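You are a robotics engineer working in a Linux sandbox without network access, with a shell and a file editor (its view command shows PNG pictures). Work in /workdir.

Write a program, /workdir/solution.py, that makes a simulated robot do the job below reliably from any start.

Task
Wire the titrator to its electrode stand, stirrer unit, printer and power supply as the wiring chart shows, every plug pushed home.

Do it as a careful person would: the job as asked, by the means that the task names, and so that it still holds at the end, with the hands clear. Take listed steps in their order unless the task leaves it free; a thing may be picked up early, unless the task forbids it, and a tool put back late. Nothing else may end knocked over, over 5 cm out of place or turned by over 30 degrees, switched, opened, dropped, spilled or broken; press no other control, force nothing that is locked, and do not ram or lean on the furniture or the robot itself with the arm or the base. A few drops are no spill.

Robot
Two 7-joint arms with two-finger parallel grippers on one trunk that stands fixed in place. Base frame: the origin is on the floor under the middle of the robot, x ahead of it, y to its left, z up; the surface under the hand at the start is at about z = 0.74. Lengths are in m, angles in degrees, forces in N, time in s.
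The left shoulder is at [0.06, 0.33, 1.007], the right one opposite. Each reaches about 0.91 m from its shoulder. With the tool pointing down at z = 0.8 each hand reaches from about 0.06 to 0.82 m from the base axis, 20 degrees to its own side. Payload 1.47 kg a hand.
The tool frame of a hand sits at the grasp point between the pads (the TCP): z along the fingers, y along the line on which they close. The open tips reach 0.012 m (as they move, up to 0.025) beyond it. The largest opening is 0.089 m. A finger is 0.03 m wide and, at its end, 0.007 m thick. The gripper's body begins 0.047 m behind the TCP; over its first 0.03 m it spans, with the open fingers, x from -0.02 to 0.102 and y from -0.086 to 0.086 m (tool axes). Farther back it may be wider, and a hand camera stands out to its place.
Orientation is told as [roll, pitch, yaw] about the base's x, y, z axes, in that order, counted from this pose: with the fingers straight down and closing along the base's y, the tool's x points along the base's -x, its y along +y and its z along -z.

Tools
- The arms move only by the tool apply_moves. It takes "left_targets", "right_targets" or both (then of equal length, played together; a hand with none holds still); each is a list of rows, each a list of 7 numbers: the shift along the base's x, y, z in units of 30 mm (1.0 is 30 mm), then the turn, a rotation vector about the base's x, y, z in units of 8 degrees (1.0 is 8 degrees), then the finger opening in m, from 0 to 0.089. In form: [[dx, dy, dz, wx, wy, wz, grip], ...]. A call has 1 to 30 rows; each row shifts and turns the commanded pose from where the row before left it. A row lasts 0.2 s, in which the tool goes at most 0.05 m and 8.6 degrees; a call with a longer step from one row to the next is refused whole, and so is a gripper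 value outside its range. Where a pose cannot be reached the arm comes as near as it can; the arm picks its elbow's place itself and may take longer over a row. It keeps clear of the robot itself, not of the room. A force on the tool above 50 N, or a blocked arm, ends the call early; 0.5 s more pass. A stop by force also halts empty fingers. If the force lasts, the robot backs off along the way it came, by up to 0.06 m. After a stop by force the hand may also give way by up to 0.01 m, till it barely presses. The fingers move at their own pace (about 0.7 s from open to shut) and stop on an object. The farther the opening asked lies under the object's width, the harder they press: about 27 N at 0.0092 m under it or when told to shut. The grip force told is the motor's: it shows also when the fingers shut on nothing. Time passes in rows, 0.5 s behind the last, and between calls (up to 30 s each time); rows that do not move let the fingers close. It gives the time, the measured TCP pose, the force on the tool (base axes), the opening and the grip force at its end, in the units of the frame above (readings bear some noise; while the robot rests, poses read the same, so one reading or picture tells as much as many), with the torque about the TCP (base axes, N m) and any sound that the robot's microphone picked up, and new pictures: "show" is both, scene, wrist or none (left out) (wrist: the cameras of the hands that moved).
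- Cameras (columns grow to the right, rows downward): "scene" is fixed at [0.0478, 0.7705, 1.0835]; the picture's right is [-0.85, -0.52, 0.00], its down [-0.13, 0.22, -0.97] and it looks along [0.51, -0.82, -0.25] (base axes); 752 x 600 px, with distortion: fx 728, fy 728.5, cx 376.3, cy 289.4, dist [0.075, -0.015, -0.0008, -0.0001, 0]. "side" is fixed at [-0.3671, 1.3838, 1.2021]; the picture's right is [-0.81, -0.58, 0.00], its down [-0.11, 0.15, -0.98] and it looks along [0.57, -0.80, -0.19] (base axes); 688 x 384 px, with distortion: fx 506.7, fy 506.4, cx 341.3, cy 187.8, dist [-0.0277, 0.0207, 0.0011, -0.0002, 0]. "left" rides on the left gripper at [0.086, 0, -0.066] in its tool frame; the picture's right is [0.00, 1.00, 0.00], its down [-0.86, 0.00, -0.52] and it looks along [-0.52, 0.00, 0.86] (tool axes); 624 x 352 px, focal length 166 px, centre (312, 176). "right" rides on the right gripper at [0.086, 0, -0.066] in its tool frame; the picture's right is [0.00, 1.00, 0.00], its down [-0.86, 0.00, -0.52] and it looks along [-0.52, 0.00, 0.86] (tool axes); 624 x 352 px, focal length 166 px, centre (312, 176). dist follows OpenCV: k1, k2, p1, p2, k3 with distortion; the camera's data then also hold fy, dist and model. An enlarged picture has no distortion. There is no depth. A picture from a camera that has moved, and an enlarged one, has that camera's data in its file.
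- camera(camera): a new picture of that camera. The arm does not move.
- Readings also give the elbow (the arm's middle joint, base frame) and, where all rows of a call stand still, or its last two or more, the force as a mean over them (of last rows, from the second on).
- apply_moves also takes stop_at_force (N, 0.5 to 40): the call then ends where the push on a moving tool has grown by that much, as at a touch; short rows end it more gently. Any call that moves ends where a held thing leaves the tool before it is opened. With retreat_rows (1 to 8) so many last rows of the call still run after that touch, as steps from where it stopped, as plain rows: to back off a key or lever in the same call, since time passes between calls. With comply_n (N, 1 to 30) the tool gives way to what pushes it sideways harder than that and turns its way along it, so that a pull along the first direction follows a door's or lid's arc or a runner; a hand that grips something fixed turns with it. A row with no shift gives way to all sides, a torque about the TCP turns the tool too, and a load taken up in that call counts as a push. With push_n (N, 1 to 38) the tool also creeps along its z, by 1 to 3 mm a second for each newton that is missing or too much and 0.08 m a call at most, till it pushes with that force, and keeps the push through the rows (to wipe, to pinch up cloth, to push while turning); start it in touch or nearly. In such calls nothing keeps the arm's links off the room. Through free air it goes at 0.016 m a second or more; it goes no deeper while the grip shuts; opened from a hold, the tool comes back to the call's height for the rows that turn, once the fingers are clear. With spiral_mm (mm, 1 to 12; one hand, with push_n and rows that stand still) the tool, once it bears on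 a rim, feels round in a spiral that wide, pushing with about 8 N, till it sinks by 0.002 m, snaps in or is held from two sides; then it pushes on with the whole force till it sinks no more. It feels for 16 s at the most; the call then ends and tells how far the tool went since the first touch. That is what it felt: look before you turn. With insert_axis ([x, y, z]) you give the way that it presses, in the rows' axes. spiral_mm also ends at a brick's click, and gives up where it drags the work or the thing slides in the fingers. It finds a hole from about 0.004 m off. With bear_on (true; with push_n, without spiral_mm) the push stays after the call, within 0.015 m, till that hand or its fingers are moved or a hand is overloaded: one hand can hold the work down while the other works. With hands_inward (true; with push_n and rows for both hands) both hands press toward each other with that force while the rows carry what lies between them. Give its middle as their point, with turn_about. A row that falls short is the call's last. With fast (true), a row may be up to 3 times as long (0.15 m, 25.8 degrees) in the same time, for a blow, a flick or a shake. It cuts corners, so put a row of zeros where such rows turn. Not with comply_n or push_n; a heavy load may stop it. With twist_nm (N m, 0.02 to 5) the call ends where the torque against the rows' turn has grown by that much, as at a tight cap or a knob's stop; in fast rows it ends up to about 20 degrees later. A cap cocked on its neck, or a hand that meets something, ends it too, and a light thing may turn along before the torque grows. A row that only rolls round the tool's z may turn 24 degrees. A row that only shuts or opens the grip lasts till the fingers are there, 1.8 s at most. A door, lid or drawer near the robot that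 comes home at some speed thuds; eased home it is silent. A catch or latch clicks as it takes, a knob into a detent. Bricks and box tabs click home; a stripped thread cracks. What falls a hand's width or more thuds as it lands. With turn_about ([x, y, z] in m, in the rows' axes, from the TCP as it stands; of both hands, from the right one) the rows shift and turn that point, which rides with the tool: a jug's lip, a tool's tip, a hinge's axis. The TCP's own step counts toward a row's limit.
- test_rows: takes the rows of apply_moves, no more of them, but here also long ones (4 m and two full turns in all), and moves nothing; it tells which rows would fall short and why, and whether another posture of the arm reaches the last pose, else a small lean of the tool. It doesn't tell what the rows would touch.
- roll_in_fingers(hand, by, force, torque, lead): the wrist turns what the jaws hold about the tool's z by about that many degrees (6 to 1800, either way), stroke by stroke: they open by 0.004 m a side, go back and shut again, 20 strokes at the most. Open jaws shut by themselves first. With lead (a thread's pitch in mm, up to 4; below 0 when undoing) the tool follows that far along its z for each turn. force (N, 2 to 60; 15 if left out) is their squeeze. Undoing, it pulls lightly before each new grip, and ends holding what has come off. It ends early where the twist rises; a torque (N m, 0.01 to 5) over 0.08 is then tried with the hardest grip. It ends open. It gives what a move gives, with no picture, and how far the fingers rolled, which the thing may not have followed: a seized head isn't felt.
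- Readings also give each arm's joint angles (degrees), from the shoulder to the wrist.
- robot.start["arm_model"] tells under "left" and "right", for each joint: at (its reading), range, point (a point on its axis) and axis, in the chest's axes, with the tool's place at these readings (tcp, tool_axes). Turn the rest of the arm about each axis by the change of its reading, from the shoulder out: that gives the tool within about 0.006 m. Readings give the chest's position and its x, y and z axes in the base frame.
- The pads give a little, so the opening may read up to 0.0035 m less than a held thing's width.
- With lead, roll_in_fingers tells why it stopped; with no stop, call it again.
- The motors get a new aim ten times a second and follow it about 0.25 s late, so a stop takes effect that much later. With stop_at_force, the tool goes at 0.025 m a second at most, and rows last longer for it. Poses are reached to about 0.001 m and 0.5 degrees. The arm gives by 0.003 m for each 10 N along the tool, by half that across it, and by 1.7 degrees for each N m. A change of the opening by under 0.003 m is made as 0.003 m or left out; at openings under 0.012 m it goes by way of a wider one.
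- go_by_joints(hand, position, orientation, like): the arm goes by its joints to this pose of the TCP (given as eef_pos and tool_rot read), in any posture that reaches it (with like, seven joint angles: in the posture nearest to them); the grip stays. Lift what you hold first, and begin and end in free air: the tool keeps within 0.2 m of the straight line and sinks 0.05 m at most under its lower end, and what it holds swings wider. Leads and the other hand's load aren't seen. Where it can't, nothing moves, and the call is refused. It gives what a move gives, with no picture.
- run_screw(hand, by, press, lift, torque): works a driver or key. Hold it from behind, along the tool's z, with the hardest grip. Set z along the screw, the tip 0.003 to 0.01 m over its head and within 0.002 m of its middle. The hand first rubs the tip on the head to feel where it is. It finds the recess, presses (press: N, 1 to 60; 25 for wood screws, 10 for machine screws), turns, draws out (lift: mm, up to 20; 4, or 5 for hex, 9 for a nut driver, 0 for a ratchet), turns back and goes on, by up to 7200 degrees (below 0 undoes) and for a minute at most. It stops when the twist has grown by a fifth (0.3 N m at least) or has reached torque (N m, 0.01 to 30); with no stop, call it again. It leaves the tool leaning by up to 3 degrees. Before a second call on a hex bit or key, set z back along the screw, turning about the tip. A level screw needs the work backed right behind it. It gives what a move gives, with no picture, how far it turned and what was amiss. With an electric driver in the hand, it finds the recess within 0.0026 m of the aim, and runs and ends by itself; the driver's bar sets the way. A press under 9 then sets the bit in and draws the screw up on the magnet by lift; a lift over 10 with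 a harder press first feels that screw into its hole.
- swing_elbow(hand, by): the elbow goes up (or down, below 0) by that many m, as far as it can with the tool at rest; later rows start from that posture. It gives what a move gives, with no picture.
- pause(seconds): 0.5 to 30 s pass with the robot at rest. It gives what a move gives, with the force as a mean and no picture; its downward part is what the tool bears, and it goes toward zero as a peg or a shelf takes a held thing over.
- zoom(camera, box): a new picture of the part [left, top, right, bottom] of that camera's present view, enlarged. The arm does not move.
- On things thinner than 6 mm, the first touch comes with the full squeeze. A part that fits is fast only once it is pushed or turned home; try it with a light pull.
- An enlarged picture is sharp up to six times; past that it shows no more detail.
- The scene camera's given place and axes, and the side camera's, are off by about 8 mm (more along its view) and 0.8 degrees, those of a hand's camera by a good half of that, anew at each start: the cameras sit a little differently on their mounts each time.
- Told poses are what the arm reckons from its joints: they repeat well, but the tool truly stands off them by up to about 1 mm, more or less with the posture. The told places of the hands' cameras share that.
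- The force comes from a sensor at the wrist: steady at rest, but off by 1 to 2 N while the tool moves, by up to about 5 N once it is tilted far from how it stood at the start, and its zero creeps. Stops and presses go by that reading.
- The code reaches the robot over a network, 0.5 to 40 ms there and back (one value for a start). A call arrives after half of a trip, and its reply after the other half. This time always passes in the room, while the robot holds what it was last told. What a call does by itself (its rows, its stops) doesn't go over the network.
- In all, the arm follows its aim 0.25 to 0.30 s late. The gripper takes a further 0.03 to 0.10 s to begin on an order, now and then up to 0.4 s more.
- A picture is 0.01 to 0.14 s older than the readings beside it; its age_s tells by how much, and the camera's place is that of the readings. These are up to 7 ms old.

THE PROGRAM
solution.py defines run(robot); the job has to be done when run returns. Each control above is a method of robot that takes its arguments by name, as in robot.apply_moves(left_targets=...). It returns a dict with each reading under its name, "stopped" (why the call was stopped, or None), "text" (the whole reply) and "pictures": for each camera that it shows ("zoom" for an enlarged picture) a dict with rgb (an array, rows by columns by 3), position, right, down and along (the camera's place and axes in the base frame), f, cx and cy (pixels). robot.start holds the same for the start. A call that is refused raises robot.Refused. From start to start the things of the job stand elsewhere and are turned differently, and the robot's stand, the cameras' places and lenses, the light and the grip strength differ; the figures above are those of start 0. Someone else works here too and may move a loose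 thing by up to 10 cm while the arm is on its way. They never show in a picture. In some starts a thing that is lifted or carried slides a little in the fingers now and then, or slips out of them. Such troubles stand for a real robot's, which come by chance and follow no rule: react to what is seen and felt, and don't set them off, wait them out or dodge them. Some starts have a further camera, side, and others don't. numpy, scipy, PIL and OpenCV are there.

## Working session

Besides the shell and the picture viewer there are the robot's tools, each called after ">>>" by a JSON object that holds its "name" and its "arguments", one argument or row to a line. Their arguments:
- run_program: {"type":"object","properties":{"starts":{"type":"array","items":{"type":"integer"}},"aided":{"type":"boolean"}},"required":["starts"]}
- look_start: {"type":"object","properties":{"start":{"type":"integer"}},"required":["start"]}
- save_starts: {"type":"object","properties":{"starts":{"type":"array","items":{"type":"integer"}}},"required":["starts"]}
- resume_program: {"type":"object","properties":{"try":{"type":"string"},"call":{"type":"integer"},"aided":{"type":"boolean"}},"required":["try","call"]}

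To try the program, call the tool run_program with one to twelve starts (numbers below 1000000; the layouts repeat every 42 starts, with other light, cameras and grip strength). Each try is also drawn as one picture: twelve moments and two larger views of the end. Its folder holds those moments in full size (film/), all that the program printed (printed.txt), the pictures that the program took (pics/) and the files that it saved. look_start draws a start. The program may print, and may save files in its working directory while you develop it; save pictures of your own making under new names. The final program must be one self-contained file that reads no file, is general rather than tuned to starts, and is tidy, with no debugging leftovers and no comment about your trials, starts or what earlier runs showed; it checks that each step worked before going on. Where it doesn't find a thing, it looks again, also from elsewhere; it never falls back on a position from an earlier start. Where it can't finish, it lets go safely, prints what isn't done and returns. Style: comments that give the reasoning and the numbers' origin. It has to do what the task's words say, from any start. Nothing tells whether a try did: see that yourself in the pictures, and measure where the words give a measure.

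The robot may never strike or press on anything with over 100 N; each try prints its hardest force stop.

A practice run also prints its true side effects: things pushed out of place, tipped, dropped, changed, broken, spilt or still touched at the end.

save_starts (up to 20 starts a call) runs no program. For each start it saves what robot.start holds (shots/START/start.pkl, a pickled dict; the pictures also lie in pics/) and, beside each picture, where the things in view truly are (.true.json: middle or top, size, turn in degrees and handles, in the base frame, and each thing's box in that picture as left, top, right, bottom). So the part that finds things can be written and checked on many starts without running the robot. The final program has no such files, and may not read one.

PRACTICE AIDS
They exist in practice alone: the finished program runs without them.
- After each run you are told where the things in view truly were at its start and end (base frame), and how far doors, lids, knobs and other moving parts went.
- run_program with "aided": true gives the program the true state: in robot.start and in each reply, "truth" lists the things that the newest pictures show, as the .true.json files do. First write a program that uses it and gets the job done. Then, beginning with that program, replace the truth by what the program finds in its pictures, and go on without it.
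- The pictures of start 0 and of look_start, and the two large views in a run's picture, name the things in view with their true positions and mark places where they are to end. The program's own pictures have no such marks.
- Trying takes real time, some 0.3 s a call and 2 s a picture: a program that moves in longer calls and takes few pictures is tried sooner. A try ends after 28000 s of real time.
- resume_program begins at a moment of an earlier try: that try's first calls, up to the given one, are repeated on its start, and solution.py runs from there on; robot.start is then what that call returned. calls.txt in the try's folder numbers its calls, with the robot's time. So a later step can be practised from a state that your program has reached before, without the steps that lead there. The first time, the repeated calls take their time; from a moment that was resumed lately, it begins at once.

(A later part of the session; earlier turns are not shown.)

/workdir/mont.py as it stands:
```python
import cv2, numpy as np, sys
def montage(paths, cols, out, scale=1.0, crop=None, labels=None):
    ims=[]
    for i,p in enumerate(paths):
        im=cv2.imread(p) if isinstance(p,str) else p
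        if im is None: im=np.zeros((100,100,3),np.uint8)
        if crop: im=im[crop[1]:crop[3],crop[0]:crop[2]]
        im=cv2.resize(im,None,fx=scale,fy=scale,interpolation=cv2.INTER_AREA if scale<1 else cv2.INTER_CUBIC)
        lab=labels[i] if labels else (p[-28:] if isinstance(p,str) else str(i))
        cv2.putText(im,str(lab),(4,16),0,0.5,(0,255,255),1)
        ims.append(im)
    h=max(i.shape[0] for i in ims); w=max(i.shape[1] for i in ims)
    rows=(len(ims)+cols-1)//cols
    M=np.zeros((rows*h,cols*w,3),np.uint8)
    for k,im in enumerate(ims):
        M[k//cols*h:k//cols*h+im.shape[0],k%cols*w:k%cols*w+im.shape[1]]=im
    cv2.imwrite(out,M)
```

```bash
cd /workdir && cat dev/p1_vision.py
```

```text
"""Wire the titrator to its electrode stand, stirrer unit, printer and power supply.

Everything is found with the hands' cameras, by fitting the known shapes of the units'
faces and of the plugs to the pictures. Each round looks at the bench afresh and deals
with one plug: it is freed from other leads if need be, taken, lined up with its port
and pushed until it snaps in. At the end each port is looked at once more.
"""
import itertools
from collections import Counter, namedtuple
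from contextlib import suppress
from functools import lru_cache

import cv2
import numpy as np
from scipy.ndimage import gaussian_filter1d
from scipy.spatial.transform import Rotation

MM = 0.001
UP = np.array([0.0, 0.0, 1.0])
BENCH = 0.74

# ---------------------------------------------------------------- the equipment
# Sizes are in mm, measured in enlarged pictures of the things themselves.

# The wiring chart: each lead's unit, and its port on the titrator.
CHART = {
    "red": ("electrode stand", "PH"),
    "yellow": ("stirrer unit", "STIRRER"),
    "blue": ("printer", "PRINTER"),
    "black": ("power supply", "POWER"),
}

# A port has the colour of the plugs that fit it, and its name printed above it
# (letters so wide and high). A unit's name is printed below its ports.
Port = namedtuple("Port", "name fits letters")
Unit = namedtuple("Unit", "width height letters ports")
UNITS = {
    "electrode stand": Unit(90, 70, (67, 5), [Port("SIGNAL", "red", (28, 5.4))]),
    "stirrer unit": Unit(110, 78, (85, 8.3), [Port("CONTROL", "yellow", (30, 4.4))]),
    "titrator": Unit(240, 100, (82, 10.5), [
        Port("PH", "red", (13.5, 6.7)), Port("TEMP", "red", (28.5, 6.7)),
        Port("STIRRER", "yellow", (31, 4.4)), Port("PC", "blue", (14, 6.7)),
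        Port("PRINTER", "blue", (31.5, 4.6)), Port("POWER", "black", (31, 5.5))]),
    "printer": Unit(110, 95, (71, 11), [Port("DATA", "blue", (26, 6.9))]),
    "power supply": Unit(90, 78, (68, 6.1), [Port("OUTPUT", "black", (29, 4.8))]),
}
PORT_HEIGHT = 46
PORT_PITCH = 36.7

# A plug's metal tip: its length, then its half width and half height or its
# radius; the same for its hole, which is some 0.3 mm wider all round.
Tip = namedtuple("Tip", "length section hole")
TIPS = {
    "red": Tip(12, (1.75,), (2.05,)),
    "yellow": Tip(11, (5.85, 4.0), (6.23, 4.3)),
    "blue": Tip(7, (6.0, 2.25), (6.31, 2.62)),
    "black": Tip(8, (2.75,), (3.05,)),
}
BODY = np.array([15.0, 8.0, 6.5])  # half length, width and height of any plug's body
BODY_ROUNDING = 2.6
SLEEVE = (10.0, 4.3, 2.9)  # behind the body: length, radius at the body and at the cord
CORD_STEP = 0.01  # m between the points by which a cord is followed


# ---------------------------------------------------------------- geometry

class Pose:
    """A frame: its origin p and its axes, the columns of R."""

    def __init__(self, p=(0, 0, 0), R=np.eye(3)):
        self.p, self.R = np.array(p, float), np.array(R, float)

    def __call__(self, points):
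        return np.asarray(points, float) @ self.R.T + self.p

    def __matmul__(self, other):
        return Pose(self(other.p), self.R @ other.R)

    def inverse(self):
        return Pose(-self.R.T @ self.p, self.R.T)

    def moved(self, shift=(0, 0, 0), turn=(0, 0, 0)):
        """Shifted (m) and turned (rotation vector, degrees) in its own axes."""
        return self @ Pose(shift, rotation(turn))

    def raised(self, by):
        return Pose(self.p + by * UP, self.R)

    @property
    def heading(self):
        return heading_of(self.R[:, 0])


def heading_of(vector):
    return np.degrees(np.arctan2(vector[1], vector[0]))


def rotation(vector):
    return cv2.Rodrigues(np.radians(np.array(vector, float)))[0]


def level(position, heading):
    return Pose(position, rotation([0, 0, heading]))


def turn_between(first, second):
    """The rotation vector (degrees, base axes) that turns one pose's axes into the other's."""
    return Rotation.from_matrix(second.R @ first.R.T).as_rotvec(degrees=True)


def length(vectors):
    return np.linalg.norm(vectors, axis=-1)


# The tool's axes when it points straight down. A "hand" pose is the tool's pose
# with these taken out: x ahead, y to the left, z up, as for plugs and faces.
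TOOL_DOWN = Pose(R=np.diag([-1.0, 1.0, -1.0]))
# The camera on the hand (axes: right, down, along), from the robot's description.
CAMERA = TOOL_DOWN @ Pose([0.0864, 0, -0.066], [[0, -0.856, -0.517], [1, 0, 0], [0, -0.517, 0.856]])
PICTURE = np.array([624, 352])
FOCAL = 166.2


# ---------------------------------------------------------------- pictures

class View:
    """A hand camera's picture. `mount` is the camera's true pose on the hand."""

    def __init__(self, picture, mount, opening):
        axes = np.array([picture[k] for k in ("right", "down", "along")], float).T
        told = Pose(picture["position"], Rotation.from_matrix(axes).as_matrix())
        self.hand = told @ CAMERA.inverse()
        self.camera = self.hand @ mount
        self.opening = opening
        self.f = picture["f"]
        self.centre = np.array([picture["cx"], picture["cy"]]) - 0.5  # pixel middles
        self.rgb = np.asarray(picture["rgb"], np.float32)
        self.grey = cv2.cvtColor(self.rgb, cv2.COLOR_RGB2GRAY)

    def project(self, points):
        q = (points - self.camera.p) @ self.camera.R
        return self.centre + self.f * q[..., :2] / np.maximum(q[..., 2:], MM)

    def on_plane(self, pixels, height):
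        """Where the pixels' rays meet the level plane at that height."""
        q = (np.asarray(pixels, float) - self.centre) / self.f
        rays = np.concatenate([q, np.ones_like(q[..., :1])], -1) @ self.camera.R.T
        return self.camera.p + rays * (height - self.camera.p[2]) / np.minimum(rays[..., 2:], -1e-3)

    def pixels_per_mm(self, point):
        return self.f * MM / max((point - self.camera.p) @ self.camera.R[:, 2], 0.02)

    def covered_by(self, *clouds):
        """The mask of the convex things that have these corner points."""
        mask = np.zeros(self.grey.shape, np.uint8)
        for cloud in clouds:
            if np.all((cloud - self.camera.p) @ self.camera.R[:, 2] > 0.005):
                cv2.fillConvexPoly(mask, cv2.convexHull(self.project(cloud).round().astype(np.int32)), 1)
        return mask

    def own_hand(self):
        """The mask of the fingers, their links and the gripper's body."""
        w = self.opening / MM / 2
        tip = -13.5 if w > 30 else -26
        boxes = [box_corners((-40, 20), (-90, 90), (47, 60))]
        for side in (-1, 1):
            boxes.append(box_corners((-16, 16), side * np.array([w - 1.2, w + 8]), (tip, tip + 45)))
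            boxes.append(box_corners((-10, 16), side * np.array([w, w + 14.5]), (tip + 7, tip + 45)))
            boxes.append(np.vstack([box_corners((-17,), side * np.array([w - 1, w + 15.5]), (tip + 43, tip + 52)),
                                    box_corners((-17,), side * np.array([min(w, 25), w + 50]), (60,))]))
        return self.covered_by(*map(self.hand, boxes))


def finger_pads(opening):
    half = opening / MM / 2
    return [box_corners((-13, 12), side * np.array([half - 1, half + 7]), (-24, 10)) for side in (-1, 1)]


def box_corners(xs, ys, zs):
    return np.array([[x, y, z] for x in xs for y in ys for z in zs]) * MM


def sample(image, pixels, outside=None):
    pixels = np.asarray(pixels, np.float32)
    border = cv2.BORDER_REPLICATE if outside is None else cv2.BORDER_CONSTANT
    return cv2.remap(image, pixels[..., 0], pixels[..., 1], cv2.INTER_LINEAR,
                     borderMode=border, borderValue=outside or 0)


def normals_of(tangents):
    """Unit normals, outward for an outline that runs counter-clockwise in pixel numbers."""
    return np.stack([tangents[:, 1], -tangents[:, 0]], 1) / np.maximum(length(tangents), 1e-9)[:, None]


def find_edges(image, pixels, normals, reach, kind):
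    """Looks `reach` pixels along each normal for the strongest edge of a kind.

    The kinds are "rise" (brighter along the normal), "step" (either way) and
    "line" (thin and dark). Gives the edges' offsets and their contrasts.
    """
    steps = np.arange(-np.ceil(reach) - 4, np.ceil(reach) + 4.1, 0.5)
    across = pixels[:, None] + steps[:, None] * normals[:, None]
    tangents = normals[:, None, ::-1] * [1, -1]
    profile = np.mean([sample(image, across + k * tangents) for k in range(-2, 3)], 0)
    # The factors turn a Gaussian derivative (sigma of 1 pixel) into about the contrast.
    if kind == "line":
        # A step curves the profile as well, but leaves its two sides unequal.
        uneven = np.abs(np.roll(profile, 5, 1) - np.roll(profile, -5, 1))
        response = 12 * gaussian_filter1d(profile, 2, order=2) - 0.6 * uneven
    else:
        response = 6 * gaussian_filter1d(profile, 2, order=1)
        response = np.abs(response) if kind == "step" else response
    best = response[:, 8:-8].argmax(1) + 8
    before, peak, after = (response[np.arange(len(best)), best + k] for k in (-1, 0, 1))
    offsets = steps[best] + 0.25 * (before - after) / np.minimum(before - 2 * peak + after, -1e-6)
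    inside = np.all((pixels > 4) & (pixels < np.array(image.shape[::-1]) - 5), 1)
    return offsets, np.where(inside & (peak >= before) & (peak >= after), peak, 0)


# Model points with their places and normals in the picture, how far off the
# picture's edge lies along the normal, and whether there is one.
Edges = namedtuple("Edges", "points pixels normals offsets found")


def match_edges(image, points, pixels, normals, reach, kind, least):
    if len(points) == 0:
        return Edges(points, pixels, normals, np.zeros(0), np.zeros(0, bool))
    offsets, contrast = find_edges(image, pixels, normals, reach, kind)
    return Edges(points, pixels, normals, np.where(contrast > least, offsets, 0), contrast > least)


def joined(parts):
    return Edges(*(np.concatenate(column) for column in zip(*parts)))


def fit_edges(project, match, spread, reaches, start=None):
    """Fits a model's parameters to a picture's edges, looking ever less far for them.

    project(x, points) gives pixels, match(x, reach) gives Edges; `spread` is how
    far each parameter is expected to be off zero. Gives the parameters and the
    share of the model's points that have an edge within a pixel of them.
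    """
    spread = np.array(spread, float)
    x = np.zeros(len(spread)) if start is None else np.array(start, float)
    for reach in reaches:
        edges = match(x, reach)
        if edges.found.sum() < 6:
            return x, 0.0
        points, pixels, normals, offsets = (column[edges.found] for column in edges[:4])
        target = pixels + normals * offsets[:, None]

        def misfit(y):
            return ((project(y, points) - target) * normals).sum(1)

        here = misfit(x)
        slopes = np.stack([(misfit(x + 0.01 * step) - here) / 0.01 for step in np.diag(spread)], 1)
        for scale in np.geomspace(max(reach / 2, 0.6), 0.6, 6):
            # Neighbouring points share their errors, so each counts as good to 1 pixel.
            error = misfit(x)
            weighted = slopes.T / (1 + (error / scale) ** 2)
            x = x - spread * np.linalg.solve(weighted @ slopes + np.eye(len(x)), weighted @ error + x / spread)
    return x, np.sum(np.abs(misfit(x)) < 1) / len(edges.found)


def along_lines(lines):
    """Points (m) on lines given as (from, to, number of points) in mm, and their directions."""
    points = np.vstack([np.linspace(a, b, n) for a, b, n in lines]) * MM
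    directions = np.vstack([np.tile(np.subtract(b, a) / length(np.subtract(b, a)), (n, 1)) for a, b, n in lines])
    return points, directions


def projected(view, pose, points, directions):
    pixels = view.project(pose(points))
    return pixels, normals_of(view.project(pose(points + 0.1 * MM * directions)) - pixels)


# ---------------------------------------------------------------- the camera's mount

def finger_outline(opening):
    """The straight pieces of the fingers' outline as the camera sees it, in the hand's frame.

    They hold for the widest opening and for one of 30 mm. The figures were
    fitted to pictures whose cameras were calibrated on the units' faces.
    """
    wide = opening > 0.06
    w, z = (opening / MM / 2 - 1.1, -11.7) if wide else (opening / MM / 2, -23.9)
    lines = [((-13.8, w + 6.2, z + 13), (-13.8, w + 6.2, z + 6), 6),  # back of the finger
             ((-13.2, w + 5.3, z + 1.8), (-13.2, w + 2.8, z + 1.8), 4),  # its end
             ((-9, w - 0.44, z + 1.3), (9, w - 0.44, z + 1.3), 10),  # lower edge of the pad
             ((15.6, w - 0.44, z + 7), (15.6, w - 0.44, z + 25), 12)]  # its far edge
    if not wide:
        lines += [((-8, w + 10.8, z + 8.9), (-8, w + 8, z + 8.9), 4),  # the rib outside
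                  ((-6.2, w + 12.87, z + 22), (-6.2, w + 12.87, z + 13), 6)]
    points, directions = along_lines(lines)
    return np.vstack([points, points * [1, -1, 1]]), np.vstack([-directions, directions * [1, -1, 1]])


def calibrate(views):
    """The camera's true pose on the hand, from pictures of the fingers, and how well it fits."""
    outlines = [finger_outline(view.opening) for view in views]
    # The camera may sit 10 mm and more off its told place: try all shifts first.
    shifts = np.stack(np.meshgrid(*[np.arange(-24, 25, 1.5) * MM] * 3), -1).reshape(-1, 3)
    score = 0
    for view, (points, directions) in zip(views, outlines):
        normals = projected(view, view.hand, points, directions)[1] * 1.2 * view.pixels_per_mm(view.hand.p)
        pixels = view.project(view.hand(points) - (shifts @ view.camera.R.T)[:, None])
        image = cv2.GaussianBlur(np.log(view.grey + 10), (0, 0), 1.5)
        score = score + np.concatenate([  # in two halves: cv2.remap takes 32767 rows at most
            np.clip(sample(image, half + normals) - sample(image, half - normals), -0.6, 0.6).mean(1)
            for half in np.array_split(pixels, 2)])

    def seen_from(x, view):
        return view.camera @ CAMERA.moved(x[:3], x[3:]).inverse()

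    def project(x, tagged):
        return np.vstack([view.project(seen_from(x, view)(tagged[tagged[:, 3] == i, :3]))
                          for i, view in enumerate(views)])

    def match(x, reach):
        return joined([
            match_edges(view.grey, np.c_[points, np.full(len(points), i)],
                        *projected(view, seen_from(x, view), points, directions), reach, "rise", 12)
            for i, (view, (points, directions)) in enumerate(zip(views, outlines))])

    x, quality = fit_edges(project, match, [6 * MM] * 3 + [0.5] * 3, (8, 5, 3, 2),
                           start=[*shifts[score.argmax()], 0, 0, 0])
    return CAMERA.moved(x[:3], x[3:]), quality


# ---------------------------------------------------------------- the units' faces
# A face's pose lies in the middle of its row of ports, with x into the unit.

def port_offsets(name):
    """How far left of the face's middle each port lies (mm)."""
    count = len(UNITS[name].ports)
< truncated lines 336-545 >
...ody * signs for signs in ([1, 1, 1], [-1, -1, -1])])
    sleeve = np.vstack([ring(-BODY[0], SLEEVE[1]), ring(-BODY[0] - SLEEVE[0], SLEEVE[2])])
    tip = TIPS[colour]
    end = BODY[0] + tip.length
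    if len(tip.section) == 2:
        metal = box_corners((BODY[0], end), tip.section[0] * np.array([-1, 1]), tip.section[1] * np.array([-1, 1]))
    else:
        radius = tip.section[0]
        metal = np.vstack([ring(BODY[0], radius), ring(end, radius)])
    return body, sleeve, metal


PARTS = {colour: plug_parts(colour) for colour in CHART}


def paint(view, colour):
    """An image that is dark on a lead of that colour and about even on all that is grey."""
    r, g, b = np.moveaxis(view.rgb, 2, 0)
    if colour == "black":
        return view.rgb.max(2)
    return {"red": (g + b) / 2 - r, "yellow": b - (r + g) / 2, "blue": (r + g) / 2 - b}[colour]


def colour_masks(view):
    """For each lead's colour, how surely each pixel has it (0 to 1)."""
    rgb = cv2.GaussianBlur(view.rgb, (0, 0), 0.6)
    free = view.own_hand() == 0
    # Bench and housings are grey and fill most of any picture: they give the colour cast.
    grey = np.median(rgb[free][::7], 0) + 1
    r, g, b = np.moveaxis(rgb * grey.mean() / grey, 2, 0)
    bright = np.maximum(np.maximum(r, g), b)
    size = 2 * int(20 * min(view.pixels_per_mm(view.on_plane(PICTURE / 2, BENCH)), 6)) + 1  # wider than a plug
    around = cv2.morphologyEx(cv2.GaussianBlur(bright, (0, 0), 2), cv2.MORPH_CLOSE, np.ones((size, size)))

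    def ramp(value, low, high):
        return np.clip((value - low) / (high - low), 0, 1)

    masks = {"red": ramp((r - np.maximum(g, b)) / (bright + 10), 0.25, 0.4),
             "yellow": ramp((np.minimum(r, g) - b) / (bright + 10), 0.2, 0.35),
             "blue": ramp((b - np.maximum(r, g)) / (bright + 10), 0.12, 0.27)}
    # The black lead has 0.25 to 0.45 of the bench's brightness around it, deep shadow 0.5 and more.
    dark = ramp(bright / np.clip(around, 1, 1.1 * grey.mean()), 0.58, 0.46)
    masks["black"] = dark * (1 - ramp(cv2.dilate(sum(masks.values()), np.ones((3, 3))), 0, 0.5))
    return {colour: (mask * free).astype(np.float32) for colour, mask in masks.items()}


def disc(across):
    return cv2.getStructuringElement(cv2.MORPH_ELLIPSE, (int(across) | 1,) * 2)


def in_the_way(view, point):
    """The mask of the hand and the leads, before a face that lies about at that point."""
    masks, scale = colour_masks(view), view.pixels_per_mm(point)
    coloured = (masks["red"] + masks["yellow"] + masks["blue"] > 0.9).astype(np.uint8)
    # Print and holes are dark and tinted too, but the strokes are thinner than a cord and the holes under 20 mm long.
    black = cv2.morphologyEx((masks["black"] > 0.5).astype(np.uint8), cv2.MORPH_OPEN, disc(max(3 * scale, 3)))
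    leads = cv2.morphologyEx(coloured, cv2.MORPH_OPEN, disc(3)) | black
    _, labels, boxes, _ = cv2.connectedComponentsWithStats(leads)
    leads &= (boxes[:, 2:4].max(1) > 20 * scale)[labels]
    return cv2.dilate(leads, disc(5)) | view.own_hand()


def outline_of(view, pose, cloud, spacing):
    """Evenly spaced points on a convex part's outline: in the plug's frame, as pixels, their normals."""
    pixels = view.project(pose(cloud))
    order = cv2.convexHull(pixels.astype(np.float32), returnPoints=False)[:, 0]
    order = np.append(order, order[0])
    way = np.concatenate([[0], np.cumsum(length(np.diff(pixels[order], axis=0)))])
    at = np.linspace(0, way[-1], int(np.clip(way[-1] / spacing, 12, 200)), endpoint=False)

    def between(values, at):
        return np.stack([np.interp(at % way[-1], way, column) for column in values[order].T], 1)

    points = between(cloud, at)
    return points, view.project(pose(points)), normals_of(between(pixels, at + 1) - between(pixels, at - 1))


def fit_plug(view, colour, place, spread, off_mm, start=None):
    """Fits the pose place(x) of a plug to its outline; gives x and the fit's quality."""
    image = paint(view, colour)
    body, sleeve, metal = PARTS[colour]
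    # The pads mirror a plug, and are as dark as the black one: no outline shows against them.
    fingers = view.covered_by(*map(view.hand, finger_pads(view.opening)))
    if colour == "black":
        fingers |= view.own_hand()
    # The rounded edges mirror the bench, so the colour ends this many mm inside the outline.
    sheen = 0.3 if colour == "black" else 0.12
    scale = view.pixels_per_mm(place(np.zeros(len(spread))).p)

    def project(x, points):
        return view.project(place(x)(points))

    def match(x, reach):
        pose = place(x)
        from_behind = pose.inverse()(view.camera.p)[0] < BODY[0] * MM
        cord = np.vstack([ring(-BODY[0] - SLEEVE[0] + 0.5, SLEEVE[2] - 0.7), ring(-BODY[0] - SLEEVE[0] - 8, 4)])
        parts = []
        for cloud, others in ((body, [sleeve] if from_behind else [sleeve, metal]), (sleeve, [body, cord])):
            points, pixels, normals = outline_of(view, pose, cloud, 3)
            blocked = cv2.dilate(view.covered_by(*map(pose, others)), np.ones((5, 5))) | fingers
            free = sample(blocked.astype(np.float32), pixels[None], outside=1)[0] < 0.5
            edges = match_edges(image, points[free], pixels[free], normals[free], reach, "rise", 8)
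            parts.append(edges._replace(offsets=edges.offsets + sheen * scale))
        return joined(parts)

    return fit_edges(project, match, spread, np.geomspace(max(off_mm * scale, 2), 2, 5), start)


def fit_held(view, colour, hold, slack):
    """Refines a plug's pose in the hand; it may have slid by `slack` (m ahead, m up, degrees of pitch).

    Its apparent width is left free, as shade between the fingers narrows it.
    """
    roll = rotation([90 if view.opening < (BODY[1] + BODY[2]) * MM else 0, 0, 0])  # held on its side

    def place(x):
        return view.hand @ hold.moved(x[:3], x[3:6]) @ Pose(R=np.diag([1, 1 + x[6], 1]) @ roll)

    def fit(ahead, up, pitch, start=0.0):
        return fit_plug(view, colour, place, [ahead, 0.7 * MM, up, 0.3, pitch, 0.5, 0.05], 4, [start, *[0] * 6])

    x, quality = fit(*slack)
    if quality < 0.85:  # it may have slid farther than the edges were looked for
        other, better = max((fit(8 * MM, 1 * MM, 4, start) for start in (-0.012, -0.006, 0, 0.006, 0.012)),
                            key=lambda result: result[1])
        if better > quality + 0.15:
            x, quality = other, better
    return hold.moved(x[:3], x[3:6]), quality


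def fit_lying(view, colour, guess, off_mm):
    """Refines the pose of a plug that lies flat on the bench; gives it and the fit's quality."""
    x, quality = fit_plug(view, colour, lambda x: guess.moved(x[:3], [0, 0, x[3]]), [0.005, 0.005, 0.3 * MM, 8], off_mm)
    return level(guess([x[0], x[1], 0]), guess.heading + x[3]), quality


def fit_seated(view, colour, seat):
    """How far a plug stands out of its seat (m), and the fit's quality."""
    spread = [0.02, 0.7 * MM, 0.5 * MM, 1, 1, 1]
    fits = [fit_plug(view, colour, lambda x: seat.moved(x[:3], x[3:]), spread, 2.5, [-out, 0, 0, 0, 0, 0])
            for out in (0, 0.004, 0.008, 0.012)]
    x, quality = max(fits, key=lambda fit: fit[1])
    body = view.covered_by(seat.moved(x[:3], x[3:])(PARTS[colour][0])) > 0
    # The outline alone would also fit a plug of another colour. Half of a black one mirrors the light.
    return -x[0], quality * (colour_masks(view)[colour][body].sum() > 0.3 * body.sum())


def bench_map(view, image, corner, shape):
    """The image as seen from above, at the height of a lying plug's axis, a pixel a mm."""
    xs, ys = np.meshgrid(np.arange(shape[0]), np.arange(shape[1]), indexing="ij")
    points = np.stack([corner[0] + xs * MM, corner[1] + ys * MM, np.full(shape, BENCH + BODY[2] * MM)], -1)
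    return sample(image, view.project(points), outside=0)


def match_plug(view, colour, masks, near):
    """Tries all headings of a plug that lies within 10 mm of `near`; gives the best."""
    half, slack = 50, 10
    size = 2 * (half + slack) + 1
    own = bench_map(view, masks[colour], near[:2] - (half + slack) * MM, (size, size))
    other = bench_map(view, sum(m for c, m in masks.items() if c != colour and c != "black"),
                      near[:2] - (half + slack) * MM, (size, size))
    best = (-1, None)
    for heading in range(0, 360, 10):
        pose = level(near, heading)
        shapes = np.zeros((3, 2 * half + 1, 2 * half + 1), np.uint8)
        cord = np.vstack([ring(-BODY[0] - SLEEVE[0], 3), ring(-BODY[0] - SLEEVE[0] - 8, 6)])
        for shape, cloud in zip(shapes, (*PARTS[colour][:2], cord)):
            flat = (view.on_plane(view.project(pose(cloud)), near[2]) - near)[:, 1::-1] / MM + half
            cv2.fillConvexPoly(shape, cv2.convexHull((flat * 8).round().astype(np.int32)), 1, shift=3)
        body, sleeve = shapes[0], shapes[1] & ~shapes[0]
        rim = cv2.dilate(body | sleeve, disc(9)) & ~shapes.max(0)
        kernel = 0.75 * body / body.sum() + 0.25 * sleeve / max(sleeve.sum(), 1) - rim / rim.sum()
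        # Where another lead lies, the picture says nothing for or against.
        scores = cv2.matchTemplate(own + 0.5 * np.clip(other, 0, 1 - own), kernel.astype(np.float32), cv2.TM_CCORR)
        k = np.unravel_index(scores.argmax(), scores.shape)
        if scores[k] > best[0]:
            best = (float(scores[k]), level(near + np.array([k[0] - slack, k[1] - slack, 0]) * MM, heading))
    return best


def find_plugs(view, colour, masks, corner, shape, allowed):
    """The plugs of a colour that lie in a patch of the bench, as (score, pose), best first."""
    flat = bench_map(view, masks[colour], corner, shape)
    # A cord is 4 mm thick and a plug at least 13: only plugs have points 4.5 mm inside.
    depth = cv2.distanceTransform((flat > 0.5).astype(np.uint8), cv2.DIST_L2, 5)
    depth = cv2.GaussianBlur(np.where(depth > 25, 0, depth), (0, 0), 2)
    peaks = np.argwhere((depth == cv2.dilate(depth, np.ones((13, 13)))) & (depth > 3.5))
    peaks = sorted(peaks, key=lambda k: abs(depth[tuple(k)] - 8))
    places = [np.array([*(corner + k * MM), BENCH + BODY[2] * MM]) for k in peaks]
    tried = [match_plug(view, colour, masks, p) for p in [p for p in places if allowed(p)][:12]]
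    found = []
    for score, pose in sorted(tried, key=lambda t: -t[0]):
        if all(length(pose.p - other.p) > 0.015 for _, other in found):
            found.append((score, pose))
    return found


def trace_cord(view, colour, masks, plug, steps):
    """Follows a lying plug's cord in steps of CORD_STEP, under other leads too; gives its points.

    Several ways are followed at once, as it shows only later which is right at a crossing.
    """
    own, hiding = masks[colour], np.clip(sum(mask for other, mask in masks.items() if other != colour), 0, 1)
    if colour == "black":  # the shadow for 3 mm beside another cord is as dark
        own = own * (1 - 0.65 * cv2.dilate(hiding, disc(7 * view.pixels_per_mm(plug.p))))
    # A step on the cord's own colour gains, one on bare bench loses, one on another lead hardly loses.
    gain = np.maximum(own, 0.35 * hiding) - 0.4
    bends = np.arange(-40, 41, 4)
    ways, headings, totals = plug([[[-(BODY[0] + SLEEVE[0]) * MM, 0, 0]]]), np.array([plug.heading + 180]), np.zeros(1)
    best = (0, ways[0])
    for _ in range(steps):
        old = np.repeat(np.arange(len(ways)), len(bends))
        headings = (headings[:, None] + bends).ravel()
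        step = CORD_STEP * np.c_[np.cos(np.radians(headings)), np.sin(np.radians(headings)), 0 * headings]
        passed = ways[old, -1:] + step[:, None] * np.linspace(0.15, 1, 7)[:, None]
        # The cord is stiff: where it crosses itself it goes straight on.
        totals = ((totals[:, None] - 0.3 * (bends / 40) ** 2).ravel()
                  + sample(gain, view.project(passed), outside=-0.4).mean(1))
        # Of the ways that end alike, only the best goes on.
        ranked = np.argsort(-totals)
        ends = np.c_[passed[:, -1, :2] / 0.003, headings / 16].round()[ranked]
        kept = ranked[np.sort(np.unique(ends, axis=0, return_index=True)[1])[:60]]
        ways, headings, totals = np.hstack([ways[old], passed[:, -1:]])[kept], headings[kept], totals[kept]
        if totals[0] > best[0]:
            best = (totals[0], ways[0])
    return best[1]


def leads_along(view, colour, masks, cord):
    """For each point of a cord, the other leads that touch or cross it on the way to the next."""
    met = []
    for here, there in zip(cord, cord[1:]):
        across = np.cross(UP, there - here) * np.linspace(-0.3, 0.3, 7)[:, None]
        pixels = view.project(np.linspace(here, there, 10)[:, None] + across)
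        # A cord that crosses squarely covers 0.4 of such a step.
        met.append({other for other, mask in masks.items()
                    if other != colour and sample(mask, pixels, outside=0).mean() > 0.12})
    return met


def crossings(first, second):
    """Where two cords cross: for each place, after how many steps along either."""
    a, b = np.diff(first, axis=0)[:, None], np.diff(second, axis=0)
    gap = second[:-1] - first[:-1, None]
    s, t = (np.cross(gap, run)[..., 2] / (np.cross(a, b)[..., 2] + 1e-12) for run in (b, a))
    return [(i + s[i, j], j + t[i, j]) for i, j in np.argwhere((0 <= s) & (s < 1) & (0 <= t) & (t < 1))]


def passes_under(view, mask, cord, at):
    """Whether a cord's colour breaks off at a crossing, `at` steps along it."""
    points = np.stack([np.interp(at + np.arange(-1.2, 1.3, 0.1), range(len(cord)), c) for c in cord.T], 1)
    across = np.cross(UP, cord[int(at) + 1] - cord[int(at)]) * np.linspace(-0.7, 0.7, 29)[:, None]
    widths = sample(mask, view.project(points[:, None] + across), outside=0).mean(1)
    dbg("  crossing", at, widths.min() / (widths.max() + 1e-6))
    return widths.min() < 0.45 * widths.max()


# What else lies round a plug: a point on the bench for each square mm of it. Cords
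# can be pushed aside; what is `solid` (other plugs, loose or seated) cannot.
Clutter = namedtuple("Clutter", "all solid")


def clutter_round(view, colour, masks, plug, cord):
    """The clutter within 0.25 m of a plug that is seen from above, without the given part of its cord."""
    xs, ys = np.meshgrid(*[np.arange(-250, 251)] * 2, indexing="ij")
    points = plug(np.stack([xs, ys, np.ones(xs.shape)], -1) * MM)
    pixels = view.project(points)
    # The dark shadow within 3 mm of the plug and its cord doesn't count either.
    own = view.covered_by(*map(plug, PARTS[colour]))
    scale = view.pixels_per_mm(plug.p)
    cv2.polylines(own, [view.project(cord).round().astype(np.int32)], False, 1, int(4 * scale))
    own = cv2.dilate(own, disc(6 * scale))
    others = sum(mask * (1 - own) if other in (colour, "black") else mask for other, mask in masks.items())
    flat = (sample(others, pixels, outside=0) > 0.5).astype(np.uint8)
    return Clutter(*(points[cv2.morphologyEx(flat, cv2.MORPH_OPEN, disc(width)) > 0] for width in (3, 11)))
```

```bash
cd /workdir && sed -n 330,550p dev/p1_vision.py
```

```text
# ---------------------------------------------------------------- the units' faces
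# A face's pose lies in the middle of its row of ports, with x into the unit.

def port_offsets(name):
    """How far left of the face's middle each port lies (mm)."""
    count = len(UNITS[name].ports)
    return ((count - 1) / 2 - np.arange(count)) * PORT_PITCH


def port_pose(name, face, index):
    return face.moved([0, port_offsets(name)[index] * MM, 0])


def label_frame(name):
    """The thin frame printed round the ports: half width, lower and upper side (mm)."""
    return (0.45 * UNITS[name].width - 2.8, *((-12.83, 19.9) if name == "titrator" else (-13.87, 17.98)))


FACE_CELL = 1.25  # mm in a pixel of a face's drawing
FACE_ROWS = np.arange(24, -35, -FACE_CELL)  # its rows' heights above the ports


def face_drawing(name):
    """The ink on a face: its lettering and holes, as seen from the front."""
    unit, fine = UNITS[name], 8
    scale = fine / FACE_CELL
    ink = np.zeros((len(FACE_ROWS) * fine, int((unit.width - 14) / FACE_CELL) * fine), np.float32)

    def patch(left, up, width, height):
        column = round(ink.shape[1] / 2 - (left + width / 2) * scale)
        row = round((FACE_ROWS[0] - up - height / 2) * scale + fine / 2)
        return ink[row:row + round(height * scale), column:column + round(width * scale)]

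    def write(text, left, up, size):
        sheet = np.zeros((80, 50 * len(text)), np.uint8)
        cv2.putText(sheet, text, (10, 65), cv2.FONT_HERSHEY_SIMPLEX, 2, 1, 8)
        x, y, w, h = cv2.boundingRect(sheet)
        place = patch(left, up, *size)
        place[:] = 0.8 * cv2.resize(sheet[y:y + h, x:x + w].astype(np.float32), place.shape[::-1],
                                    interpolation=cv2.INTER_AREA)

    write(name.upper(), 0, -23.3, unit.letters)
    for port, left in zip(unit.ports, port_offsets(name)):
        write(port.name, left, label_frame(name)[2] - 5.2, port.letters)
        hole = TIPS[port.fits].hole
        place = patch(left, 0, 2 * hole[0], 2 * hole[-1])
        rows, columns = np.ogrid[-1:1:place.shape[0] * 1j, -1:1:place.shape[1] * 1j]
        place[:] = 1 if len(hole) == 2 else rows ** 2 + columns ** 2 <= 1
    ink = cv2.resize(ink, None, fx=1 / fine, fy=1 / fine, interpolation=cv2.INTER_AREA)
    return cv2.GaussianBlur(ink, (0, 0), 1.0)


DRAWINGS = {name: face_drawing(name) for name in UNITS}


Sighting = namedtuple("Sighting", "score name pose view")


def search_faces(view, names, around, depth, width, turn):
    """Slides the faces' drawings over upright planes near the pose `around`.

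    The planes lie up to `depth` before and behind it and are turned by up to
    `turn` degrees; a face may lie `width` to either side. Gives every fair match.
    """
    blur = max(0.6 * FACE_CELL * view.pixels_per_mm(around.p), 0.3)
    size = 2 * int(8 * view.pixels_per_mm(around.p)) + 3  # wider than any hole is high
    paper = cv2.morphologyEx(cv2.GaussianBlur(view.grey, (0, 0), 1), cv2.MORPH_CLOSE, np.ones((size, size)))
    shown = 1 - in_the_way(view, around.p)
    ink = (1 - view.grey / np.maximum(paper, 20)) * shown
    layers = cv2.GaussianBlur(np.dstack([ink, shown]).astype(np.float32), (0, 0), blur)
    half = width / MM + max(UNITS[name].width for name in names) / 2
    lefts = np.arange(half, -half, -FACE_CELL)
    intrinsic = np.array([[view.f, 0, view.centre[0]], [0, view.f, view.centre[1]], [0, 0, 1]])
    cells = np.array([[0, 0, 0], [-FACE_CELL, 0, half], [0, -FACE_CELL, FACE_ROWS[0]]]) * MM
    sightings = []
    for heading in np.arange(-turn, turn + 0.1, 3):
        span = depth + width * np.sin(np.radians(abs(heading)))
        for ahead in np.arange(-span, span + MM, 3 * MM):
            plane = around.moved(turn=[0, 0, heading]).moved([ahead, 0, 0])
            seen = view.camera.inverse() @ plane
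            if (plane.p - view.camera.p) @ plane.R[:, 0] < 0.06:
                continue
            homography = intrinsic @ (seen.R @ cells + np.outer(seen.p, [0, 0, 1]))
            strip, free = cv2.split(cv2.warpPerspective(layers, homography, (len(lefts), len(FACE_ROWS)),
                                                        flags=cv2.INTER_LINEAR | cv2.WARP_INVERSE_MAP))
            # A faint stripe keeps plain surfaces from correlating by their grain.
            strip[:, ::2] += 0.05
            for name in names:
                scores = cv2.matchTemplate(strip, DRAWINGS[name], cv2.TM_CCOEFF_NORMED)
                if scores.max() < 0.35:
                    continue
                # Ink that is hidden cannot match: make up for it, for up to 40 % of it.
                energy = DRAWINGS[name] ** 2
                scores /= np.sqrt(np.maximum(cv2.matchTemplate(free, energy / energy.sum(), cv2.TM_CCORR), 0.6))
                for k in np.flatnonzero((scores > 0.5) & (scores == cv2.dilate(scores, np.ones((1, 21))))):
                    left = half - (k + (DRAWINGS[name].shape[1] - 1) / 2) * FACE_CELL
                    sightings.append(Sighting(scores[0, k], name, plane.moved([0, left * MM, 0]), view))
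    return sightings


def overlap(sighting, name, pose):
    """Whether a sighted face lies where that unit stands."""
    return abs(sighting.pose.p[1] - pose.p[1]) < 0.35 * (UNITS[sighting.name].width + UNITS[name].width) * MM


def in_one_row(sightings):
    """The titrator, which is not to be mistaken, and what is sighted beside it.

    Parts of its face and its display also match the small units' faces; the display seems 0.17 m farther back.
    """
    best = max((s for s in sightings if s.name == "titrator"), key=lambda s: s.score, default=None)
    if best is None:
        return []
    return [best] + [s for s in sightings
                     if abs(s.pose.p[0] - best.pose.p[0]) < 0.13 and not overlap(s, best.name, best.pose)]


def name_faces(sightings):
    """The small units look alike: the best match gets its name and its place, then the next best."""
    named = {}
    for new in sorted(sightings, key=lambda sighting: -sighting.score):
        if new.name not in named and not any(overlap(new, old.name, old.pose) for old in named.values()):
            named[new.name] = new
    return named


def rectangle(middle, half, low, high, spacing):
    """The four sides of a rectangle on a face, short of the corners, as lines."""
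    corners = np.array([[0, middle - half, low], [0, middle + half, low],
                        [0, middle + half, high], [0, middle - half, high]])
    return [(a + 0.12 * (b - a), b + 0.12 * (a - b), int(length(b - a) / spacing) + 2)
            for a, b in zip(corners, np.roll(corners, -1, 0))]


def hole_rim(colour, left, spacing):
    """The rim of a hole for plugs of that colour, so many mm to the left on a face, as lines."""
    hole = TIPS[colour].hole
    if len(hole) == 2:
        return rectangle(left, hole[0], -hole[1], hole[1], spacing)
    angles = np.linspace(0, 2 * np.pi, int(36 / spacing), endpoint=False)
    rim = np.c_[0 * angles, left + hole[0] * np.cos(angles), hole[0] * np.sin(angles)]
    return [(point, point + [0, -np.sin(angle), np.cos(angle)], 1) for point, angle in zip(rim, angles)]


def match_lines(view, image, blocked, pose, lines, reach, kind, least):
    """The edges near those points of a face's lines that nothing hides."""
    pixels, normals = projected(view, pose, *lines)
    free = sample(blocked, pixels[None], outside=1)[0] < 0.1
    return match_edges(image, lines[0][free], pixels[free], normals[free], reach, kind, least)


def at_port_height(pose):
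    """Units stand level on the bench: only the arm's and the camera's errors seem to tilt or lift them."""
    return level([*pose.p[:2], BENCH + PORT_HEIGHT * MM], pose.heading)


def fit_face(view, name, guess):
    """Refines a face's pose, up to 2.5 mm wrong, on its printed frame and its holes; gives it and the fit's quality."""
    frame = along_lines(rectangle(0, *label_frame(name), 2.5))
    holes = along_lines([line for port, left in zip(UNITS[name].ports, port_offsets(name))
                         for line in hole_rim(port.fits, left, 3)])
    blocked = cv2.dilate(in_the_way(view, guess.p), np.ones((5, 5))).astype(np.float32)
    image = np.log(view.grey + 10)
    upright = at_port_height(guess)

    def project(x, points):
        return view.project(upright.moved(x[:3], x[3:])(points))

    def match(x, reach):
        pose = upright.moved(x[:3], x[3:])
        return joined([match_lines(view, image, blocked, pose, frame, reach, "line", 0.025),
                       match_lines(view, image, blocked, pose, holes, reach, "rise", 0.25)])

    reaches = np.geomspace(max(2.5 * view.pixels_per_mm(guess.p), 2), 2, 4)
    x, quality = fit_edges(project, match, [0.01, 0.01, 1.5 * MM, 0.25, 0.25, 5], reaches,
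                           start=[0, 0, guess.p[2] - upright.p[2], 0, 0, 0])
    return upright.moved(x[:3], x[3:]), quality


def fit_port(view, colour, guess, plug):
    """Finds a port, within 6 mm of the guess, beyond the held plug; gives its place and the share of its rim found."""
    rim = along_lines(hole_rim(colour, 0, 1))
    hidden = view.covered_by(*map(plug, PARTS[colour]), *map(view.hand, finger_pads(view.opening)))
    blocked = cv2.dilate(hidden, np.ones((5, 5))).astype(np.float32)
    image = np.log(view.grey + 10)
    upright, scale = at_port_height(guess), view.pixels_per_mm(guess.p)
    # A round hole is smaller than the guess may be wrong: try all shifts along the face first.
    shifts = np.stack(np.meshgrid(0, *[np.arange(-6, 6.1, 0.5) * MM] * 2), -1).reshape(-1, 3)
    normals = 0.6 * scale * projected(view, upright, *rim)[1]
    pixels = view.project(upright(rim[0] + shifts[:, None]))
    contrast = (sample(image, pixels + normals) - sample(image, pixels - normals)).clip(-0.7, 0.7)
    start = shifts[np.argmax((contrast * (sample(blocked, pixels) < 0.1)).sum(1))]

    def match(x, reach):
        return match_lines(view, image, blocked, upright.moved(x), rim, reach, "rise", 0.25)

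    # One picture cannot tell the port's depth from its height; both are known to about a mm.
    x, quality = fit_edges(lambda x, points: view.project(upright.moved(x)(points)), match,
                           [1 * MM, 3 * MM, 0.6 * MM], (1.5 * scale, 3, 2), start)
    return upright(x), quality * len(match(x, 2).found) / len(rim[0])


# ---------------------------------------------------------------- the plugs
# A plug's pose lies in the middle of its body, with x toward the tip.

def ring(x, radius):
    angles = np.arange(24) * np.pi / 12
    return np.c_[np.full(24, x), radius * np.cos(angles), radius * np.sin(angles)] * MM


def plug_parts(colour):
    """Points whose convex hulls are a plug's body, sleeve and tip."""
    ball = np.vstack([ring(np.sin(a), np.cos(a)) for a in np.radians(np.arange(-90, 91, 30))])
    inner = BODY - BODY_ROUNDING
    body = BODY_ROUNDING * ball + np.where(ball < 0, -inner, inner) * MM
    body = np.vstack([body * signs for signs in ([1, 1, 1], [-1, -1, -1])])
    sleeve = np.vstack([ring(-BODY[0], SLEEVE[1]), ring(-BODY[0] - SLEEVE[0], SLEEVE[2])])
    tip = TIPS[colour]
    end = BODY[0] + tip.length
    if len(tip.section) == 2:
        metal = box_corners((BODY[0], end), tip.section[0] * np.array([-1, 1]), tip.section[1] * np.array([-1, 1]))
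```

```bash
cd /workdir && cat dev/p2_hand.py && cat dev/rp.py
```

```text
# ---------------------------------------------------------------- the hands

WIDE = 0.089
AJAR = 0.03  # passes a plug with 7 mm to spare on each side
NARROW = 0.023  # and with 3.5 mm: for tight places

# The wrist's last joint has its stop where the hand points along the forearm. From this
# posture, elbow out, the hand turns a good half turn outward but only 30 to 75 degrees
# inward; with every other joint mirrored it is the other way round.
POSTURE = np.array([40, -30, -40, 125, -20, 80, -120])
MIRRORED = np.array([-1, 1, -1, 1, -1, 1, -1])


class Trouble(Exception):
    """A step did not work."""


class Hand:
    """One arm with its gripper and camera."""

    def __init__(self, robot, side):
        self.robot, self.side = robot, side
        self.outward = 1 if side == "left" else -1
        self.reply = robot.start
        self.opening = self.width
        self.mount = CAMERA
        self.parked = False
        self.turns_inward = None

    @property
    def pose(self):
        turn = Rotation.from_euler("xyz", self.reply[self.side + "_tool_rot"], degrees=True)
        return Pose(self.reply[self.side + "_eef_pos"], turn.as_matrix())

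    @property
    def width(self):
        return self.reply[self.side + "_grip_width"]

    @property
    def holding(self):
        """Whether the fingers are shut on a plug (13 mm at its thinnest), not on a cord or nothing."""
        return self.opening == 0 and self.width > 0.011

    @property
    def on_its_side(self):
        return self.width < (BODY[1] + BODY[2]) * MM

    @property
    def force(self):
        return np.array(self.reply[self.side + "_force"])

    def rows(self, targets, step, swing=8):
        """Rows along straight lines through the targets, `step` m or `swing` degrees at most each."""
        rows, here = [], self.pose
        for target in targets:
            shift = target.p - here.p
            turn = turn_between(here, target)
            count = int(max(length(shift) / step, length(turn) / swing)) + 1
            rows += [[*map(float, shift / count / 0.03), *map(float, turn / count / 8), self.opening]] * count
            here = target
        return rows

    def play(self, rows, **options):
        """Plays the rows; tells whether they ran to their end."""
        self.parked = False
        for first in range(0, len(rows), 30):
            self.reply = self.robot.apply_moves(**{self.side + "_targets": rows[first:first + 30]}, **options)
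            if self.reply["stopped"]:
                return False
        return True

    def still(self, count):
        return [[0.0] * 6 + [self.opening]] * count

    def move(self, *targets, step=0.04, **options):
        return self.play(self.rows(targets, step), **options)

    def reaches(self, *targets):
        rows = self.rows(targets, step=1, swing=60)
        return "would fall short" not in self.robot.test_rows(**{self.side + "_targets": rows})["text"]

    def nudge(self, shift, turn=(0, 0, 0), **options):
        """A slow step (m; rotation vector, degrees) from where the hand was last told to be."""
        count = int(length(shift) / MM - 0.01) + 1
        row = [*map(float, np.divide(shift, count * 0.03)), *map(float, np.divide(turn, count * 8)), self.opening]
        # The still rows at the end make the force reading a mean at rest.
        return self.play([row] * count + self.still(2), **options)

    def is_at(self, target, within):
        return length(self.pose.p - target.p) < within and length(turn_between(self.pose, target)) < 4

    def check_at(self, target):
        """Rows that fall short of their pose end without a stop, so arrival has to be checked."""
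        if not self.is_at(target, 0.008):
            raise Trouble(f"the {self.side} arm does not get where it has to")

    def heard(self, sound):
        return any(line.startswith("heard") and sound in line for line in self.reply["text"].split("\n"))

    def set_opening(self, opening):
        self.opening = opening
        self.play(self.still(1))

    def shut_on_plug(self):
        """Tells whether the fingers now hold a plug squarely, flat or on its side."""
        sizes = 2 * MM * BODY[1:]
        for size in sizes:
            # Lightly first: squeezed hard together with a cord (4 mm), a plug can shoot out of the fingers.
            self.set_opening(float(size) - MM)
            dbg("  light", self.width * 1e3, self.reply[self.side + "_gripper_force"])
            if self.width > size - 0.4 * MM:
                if self.width < size + 1.3 * MM:
                    self.set_opening(0)
                break
        return self.holding and min(abs(self.width - sizes)) < 0.8 * MM

    def look(self, point, zoom):
        """A picture, enlarged about the point."""
        seen = (self.pose @ self.mount).inverse()(point)
        half = np.round(PICTURE / zoom / 2)
        middle = np.round(np.clip(PICTURE / 2 + FOCAL * seen[:2] / seen[2], half, PICTURE - half))
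        box = [int(value) for value in (*(middle - half), *(middle + half))]
        return View(self.robot.zoom(camera=self.side, box=box)["pictures"]["zoom"], self.mount, self.width)

    @property
    def berth(self):
        """A pose at the arm's own side, out of the other hand's way and view, well off the wrist's stop."""
        return level([0.33, 0.5 * self.outward, 1.08], 45 * self.outward if self.turns_inward is False else 0)

    def park(self):
        if not self.parked:
            here = self.pose
            # Back as well as up: a stretched arm cannot go straight up.
            self.move(Pose([here.p[0] - 0.04, here.p[1], max(here.p[2], 0.95)], here.R), self.berth)
            self.parked = True
            if not self.is_at(self.berth, 0.03):  # a joint came to its stop on the way
                self.wind(bool(self.turns_inward))

    def wind(self, inward):
        """Takes the posture from which the hand turns far inward, or outward; in use, the elbow sags from it."""
        self.park()
        self.turns_inward = inward
        self.reply = self.robot.go_by_joints(
            hand=self.side, position=self.berth.p.tolist(), orientation=[0, 0, float(self.berth.heading)],
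            like=(POSTURE * (MIRRORED if inward else 1)).tolist())
        dbg(self.side, "wound", inward, np.round(self.reply[self.side + "_joint angles"]), self.reply["stopped"] or "")

    def calibrate(self):
        """Finds the camera's true pose from the fingers, open and ajar, before the bench."""
        best = -1
        for x, y in ((0.4, 0.2), (0.45, 0.1), (0.38, 0.35)):
            self.mount, views = CAMERA, []
            self.move(level([x, y * self.outward, 0.88], 0))
            for opening, zoom in ((WIDE, 2.5), (AJAR, 3)):
                self.set_opening(opening)
                views.append(self.look(self.pose([0, 0, -0.005]), zoom))
            mount, quality = calibrate(views)
            if quality > best:
                best, found = quality, mount
            if quality > 0.75:
                break
        self.mount = found
        dbg(self.side, "calibrated", round(best, 2), fmt(CAMERA.inverse() @ found))
"""offline access to a recorded run"""
import sys,glob,pickle,time; sys.path.insert(0,'dev'); sys.path.insert(0,'.')
import p1_vision as V; V.dbg=lambda *a:None
from p1_vision import *
from mont import montage
np.set_printoptions(precision=2,suppress=True,linewidth=220)
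def fmt(p): return '%s %s' % (p.p * 1e3, Rotation.from_matrix(p.R).as_rotvec(degrees=True))
def tface(t): return level([*t['centre'][:2],BENCH+.046],t['yaw']+90).moved([-.07,0,0])
class Rec:
    def __init__(s,run):
        if not run.startswith('runs/'): run='runs/'+run
        s.run=run; s.log=pickle.load(open(run+'/calls.pkl','rb')); s.mount={}
        for h in('left','right'):
            s.mount[h]=CAMERA
            idx=[i for i,(n,kw,r) in enumerate(s.log) if n=='zoom' and kw['camera']==h][:2]
            if idx: s.mount[h]=calibrate([s.view(i) for i in idx])[0]
    def st(s,i):
        while not(isinstance(s.log[i][2],dict) and 'left_grip_width' in s.log[i][2]): i-=1
        return s.log[i][2]
    def pics(s): return [i for i,(n,kw,r) in enumerate(s.log) if n in('zoom','camera')]
    def view(s,i):
        n,kw,r=s.log[i]; h=kw['camera']
        return View(r['pictures']['zoom' if n=='zoom' else h],s.mount[h],s.st(i)[h+'_grip_width'])
    def truth(s,i,name): return [t for t in s.log[i][2].get('truth') or [] if t['name']==name]
def img(v,s=1): return cv2.resize(v.rgb[...,::-1].astype(np.uint8),None,fx=s,fy=s,interpolation=cv2.INTER_CUBIC)
def draw(v,c,pose,im,col=(0,255,0),s=1):
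    for cloud in PARTS[c]:
        h=cv2.convexHull((v.project(pose(cloud))*s+(s-1)/2).astype(np.float32))
        cv2.polylines(im,[(h*16).round().astype(np.int32)],True,col,1,cv2.LINE_AA,4)
def drawface(v,n,pose,im,col=(255,0,255),s=1):
    for pts in (along_lines(rectangle(0,*label_frame(n),2.5))[0],along_lines([l for p,y in zip(UNITS[n].ports,port_offsets(n)) for l in hole_rim(p.fits,y,3)])[0]):
        for u in v.project(pose(pts))*s+(s-1)/2: cv2.circle(im,tuple((u*16).round().astype(int)),12,col,-1,cv2.LINE_AA,4)
if __name__=='__main__':
    R=Rec(sys.argv[1]); idx=eval(sys.argv[2]) if len(sys.argv)>2 else R.pics(); sc=float(sys.argv[3]) if len(sys.argv)>3 else 1
    idx=[i for i in idx if i in R.pics()]
    montage([img(R.view(i)) for i in idx],int(3/sc),'v/m1.png',sc,labels=idx)
```

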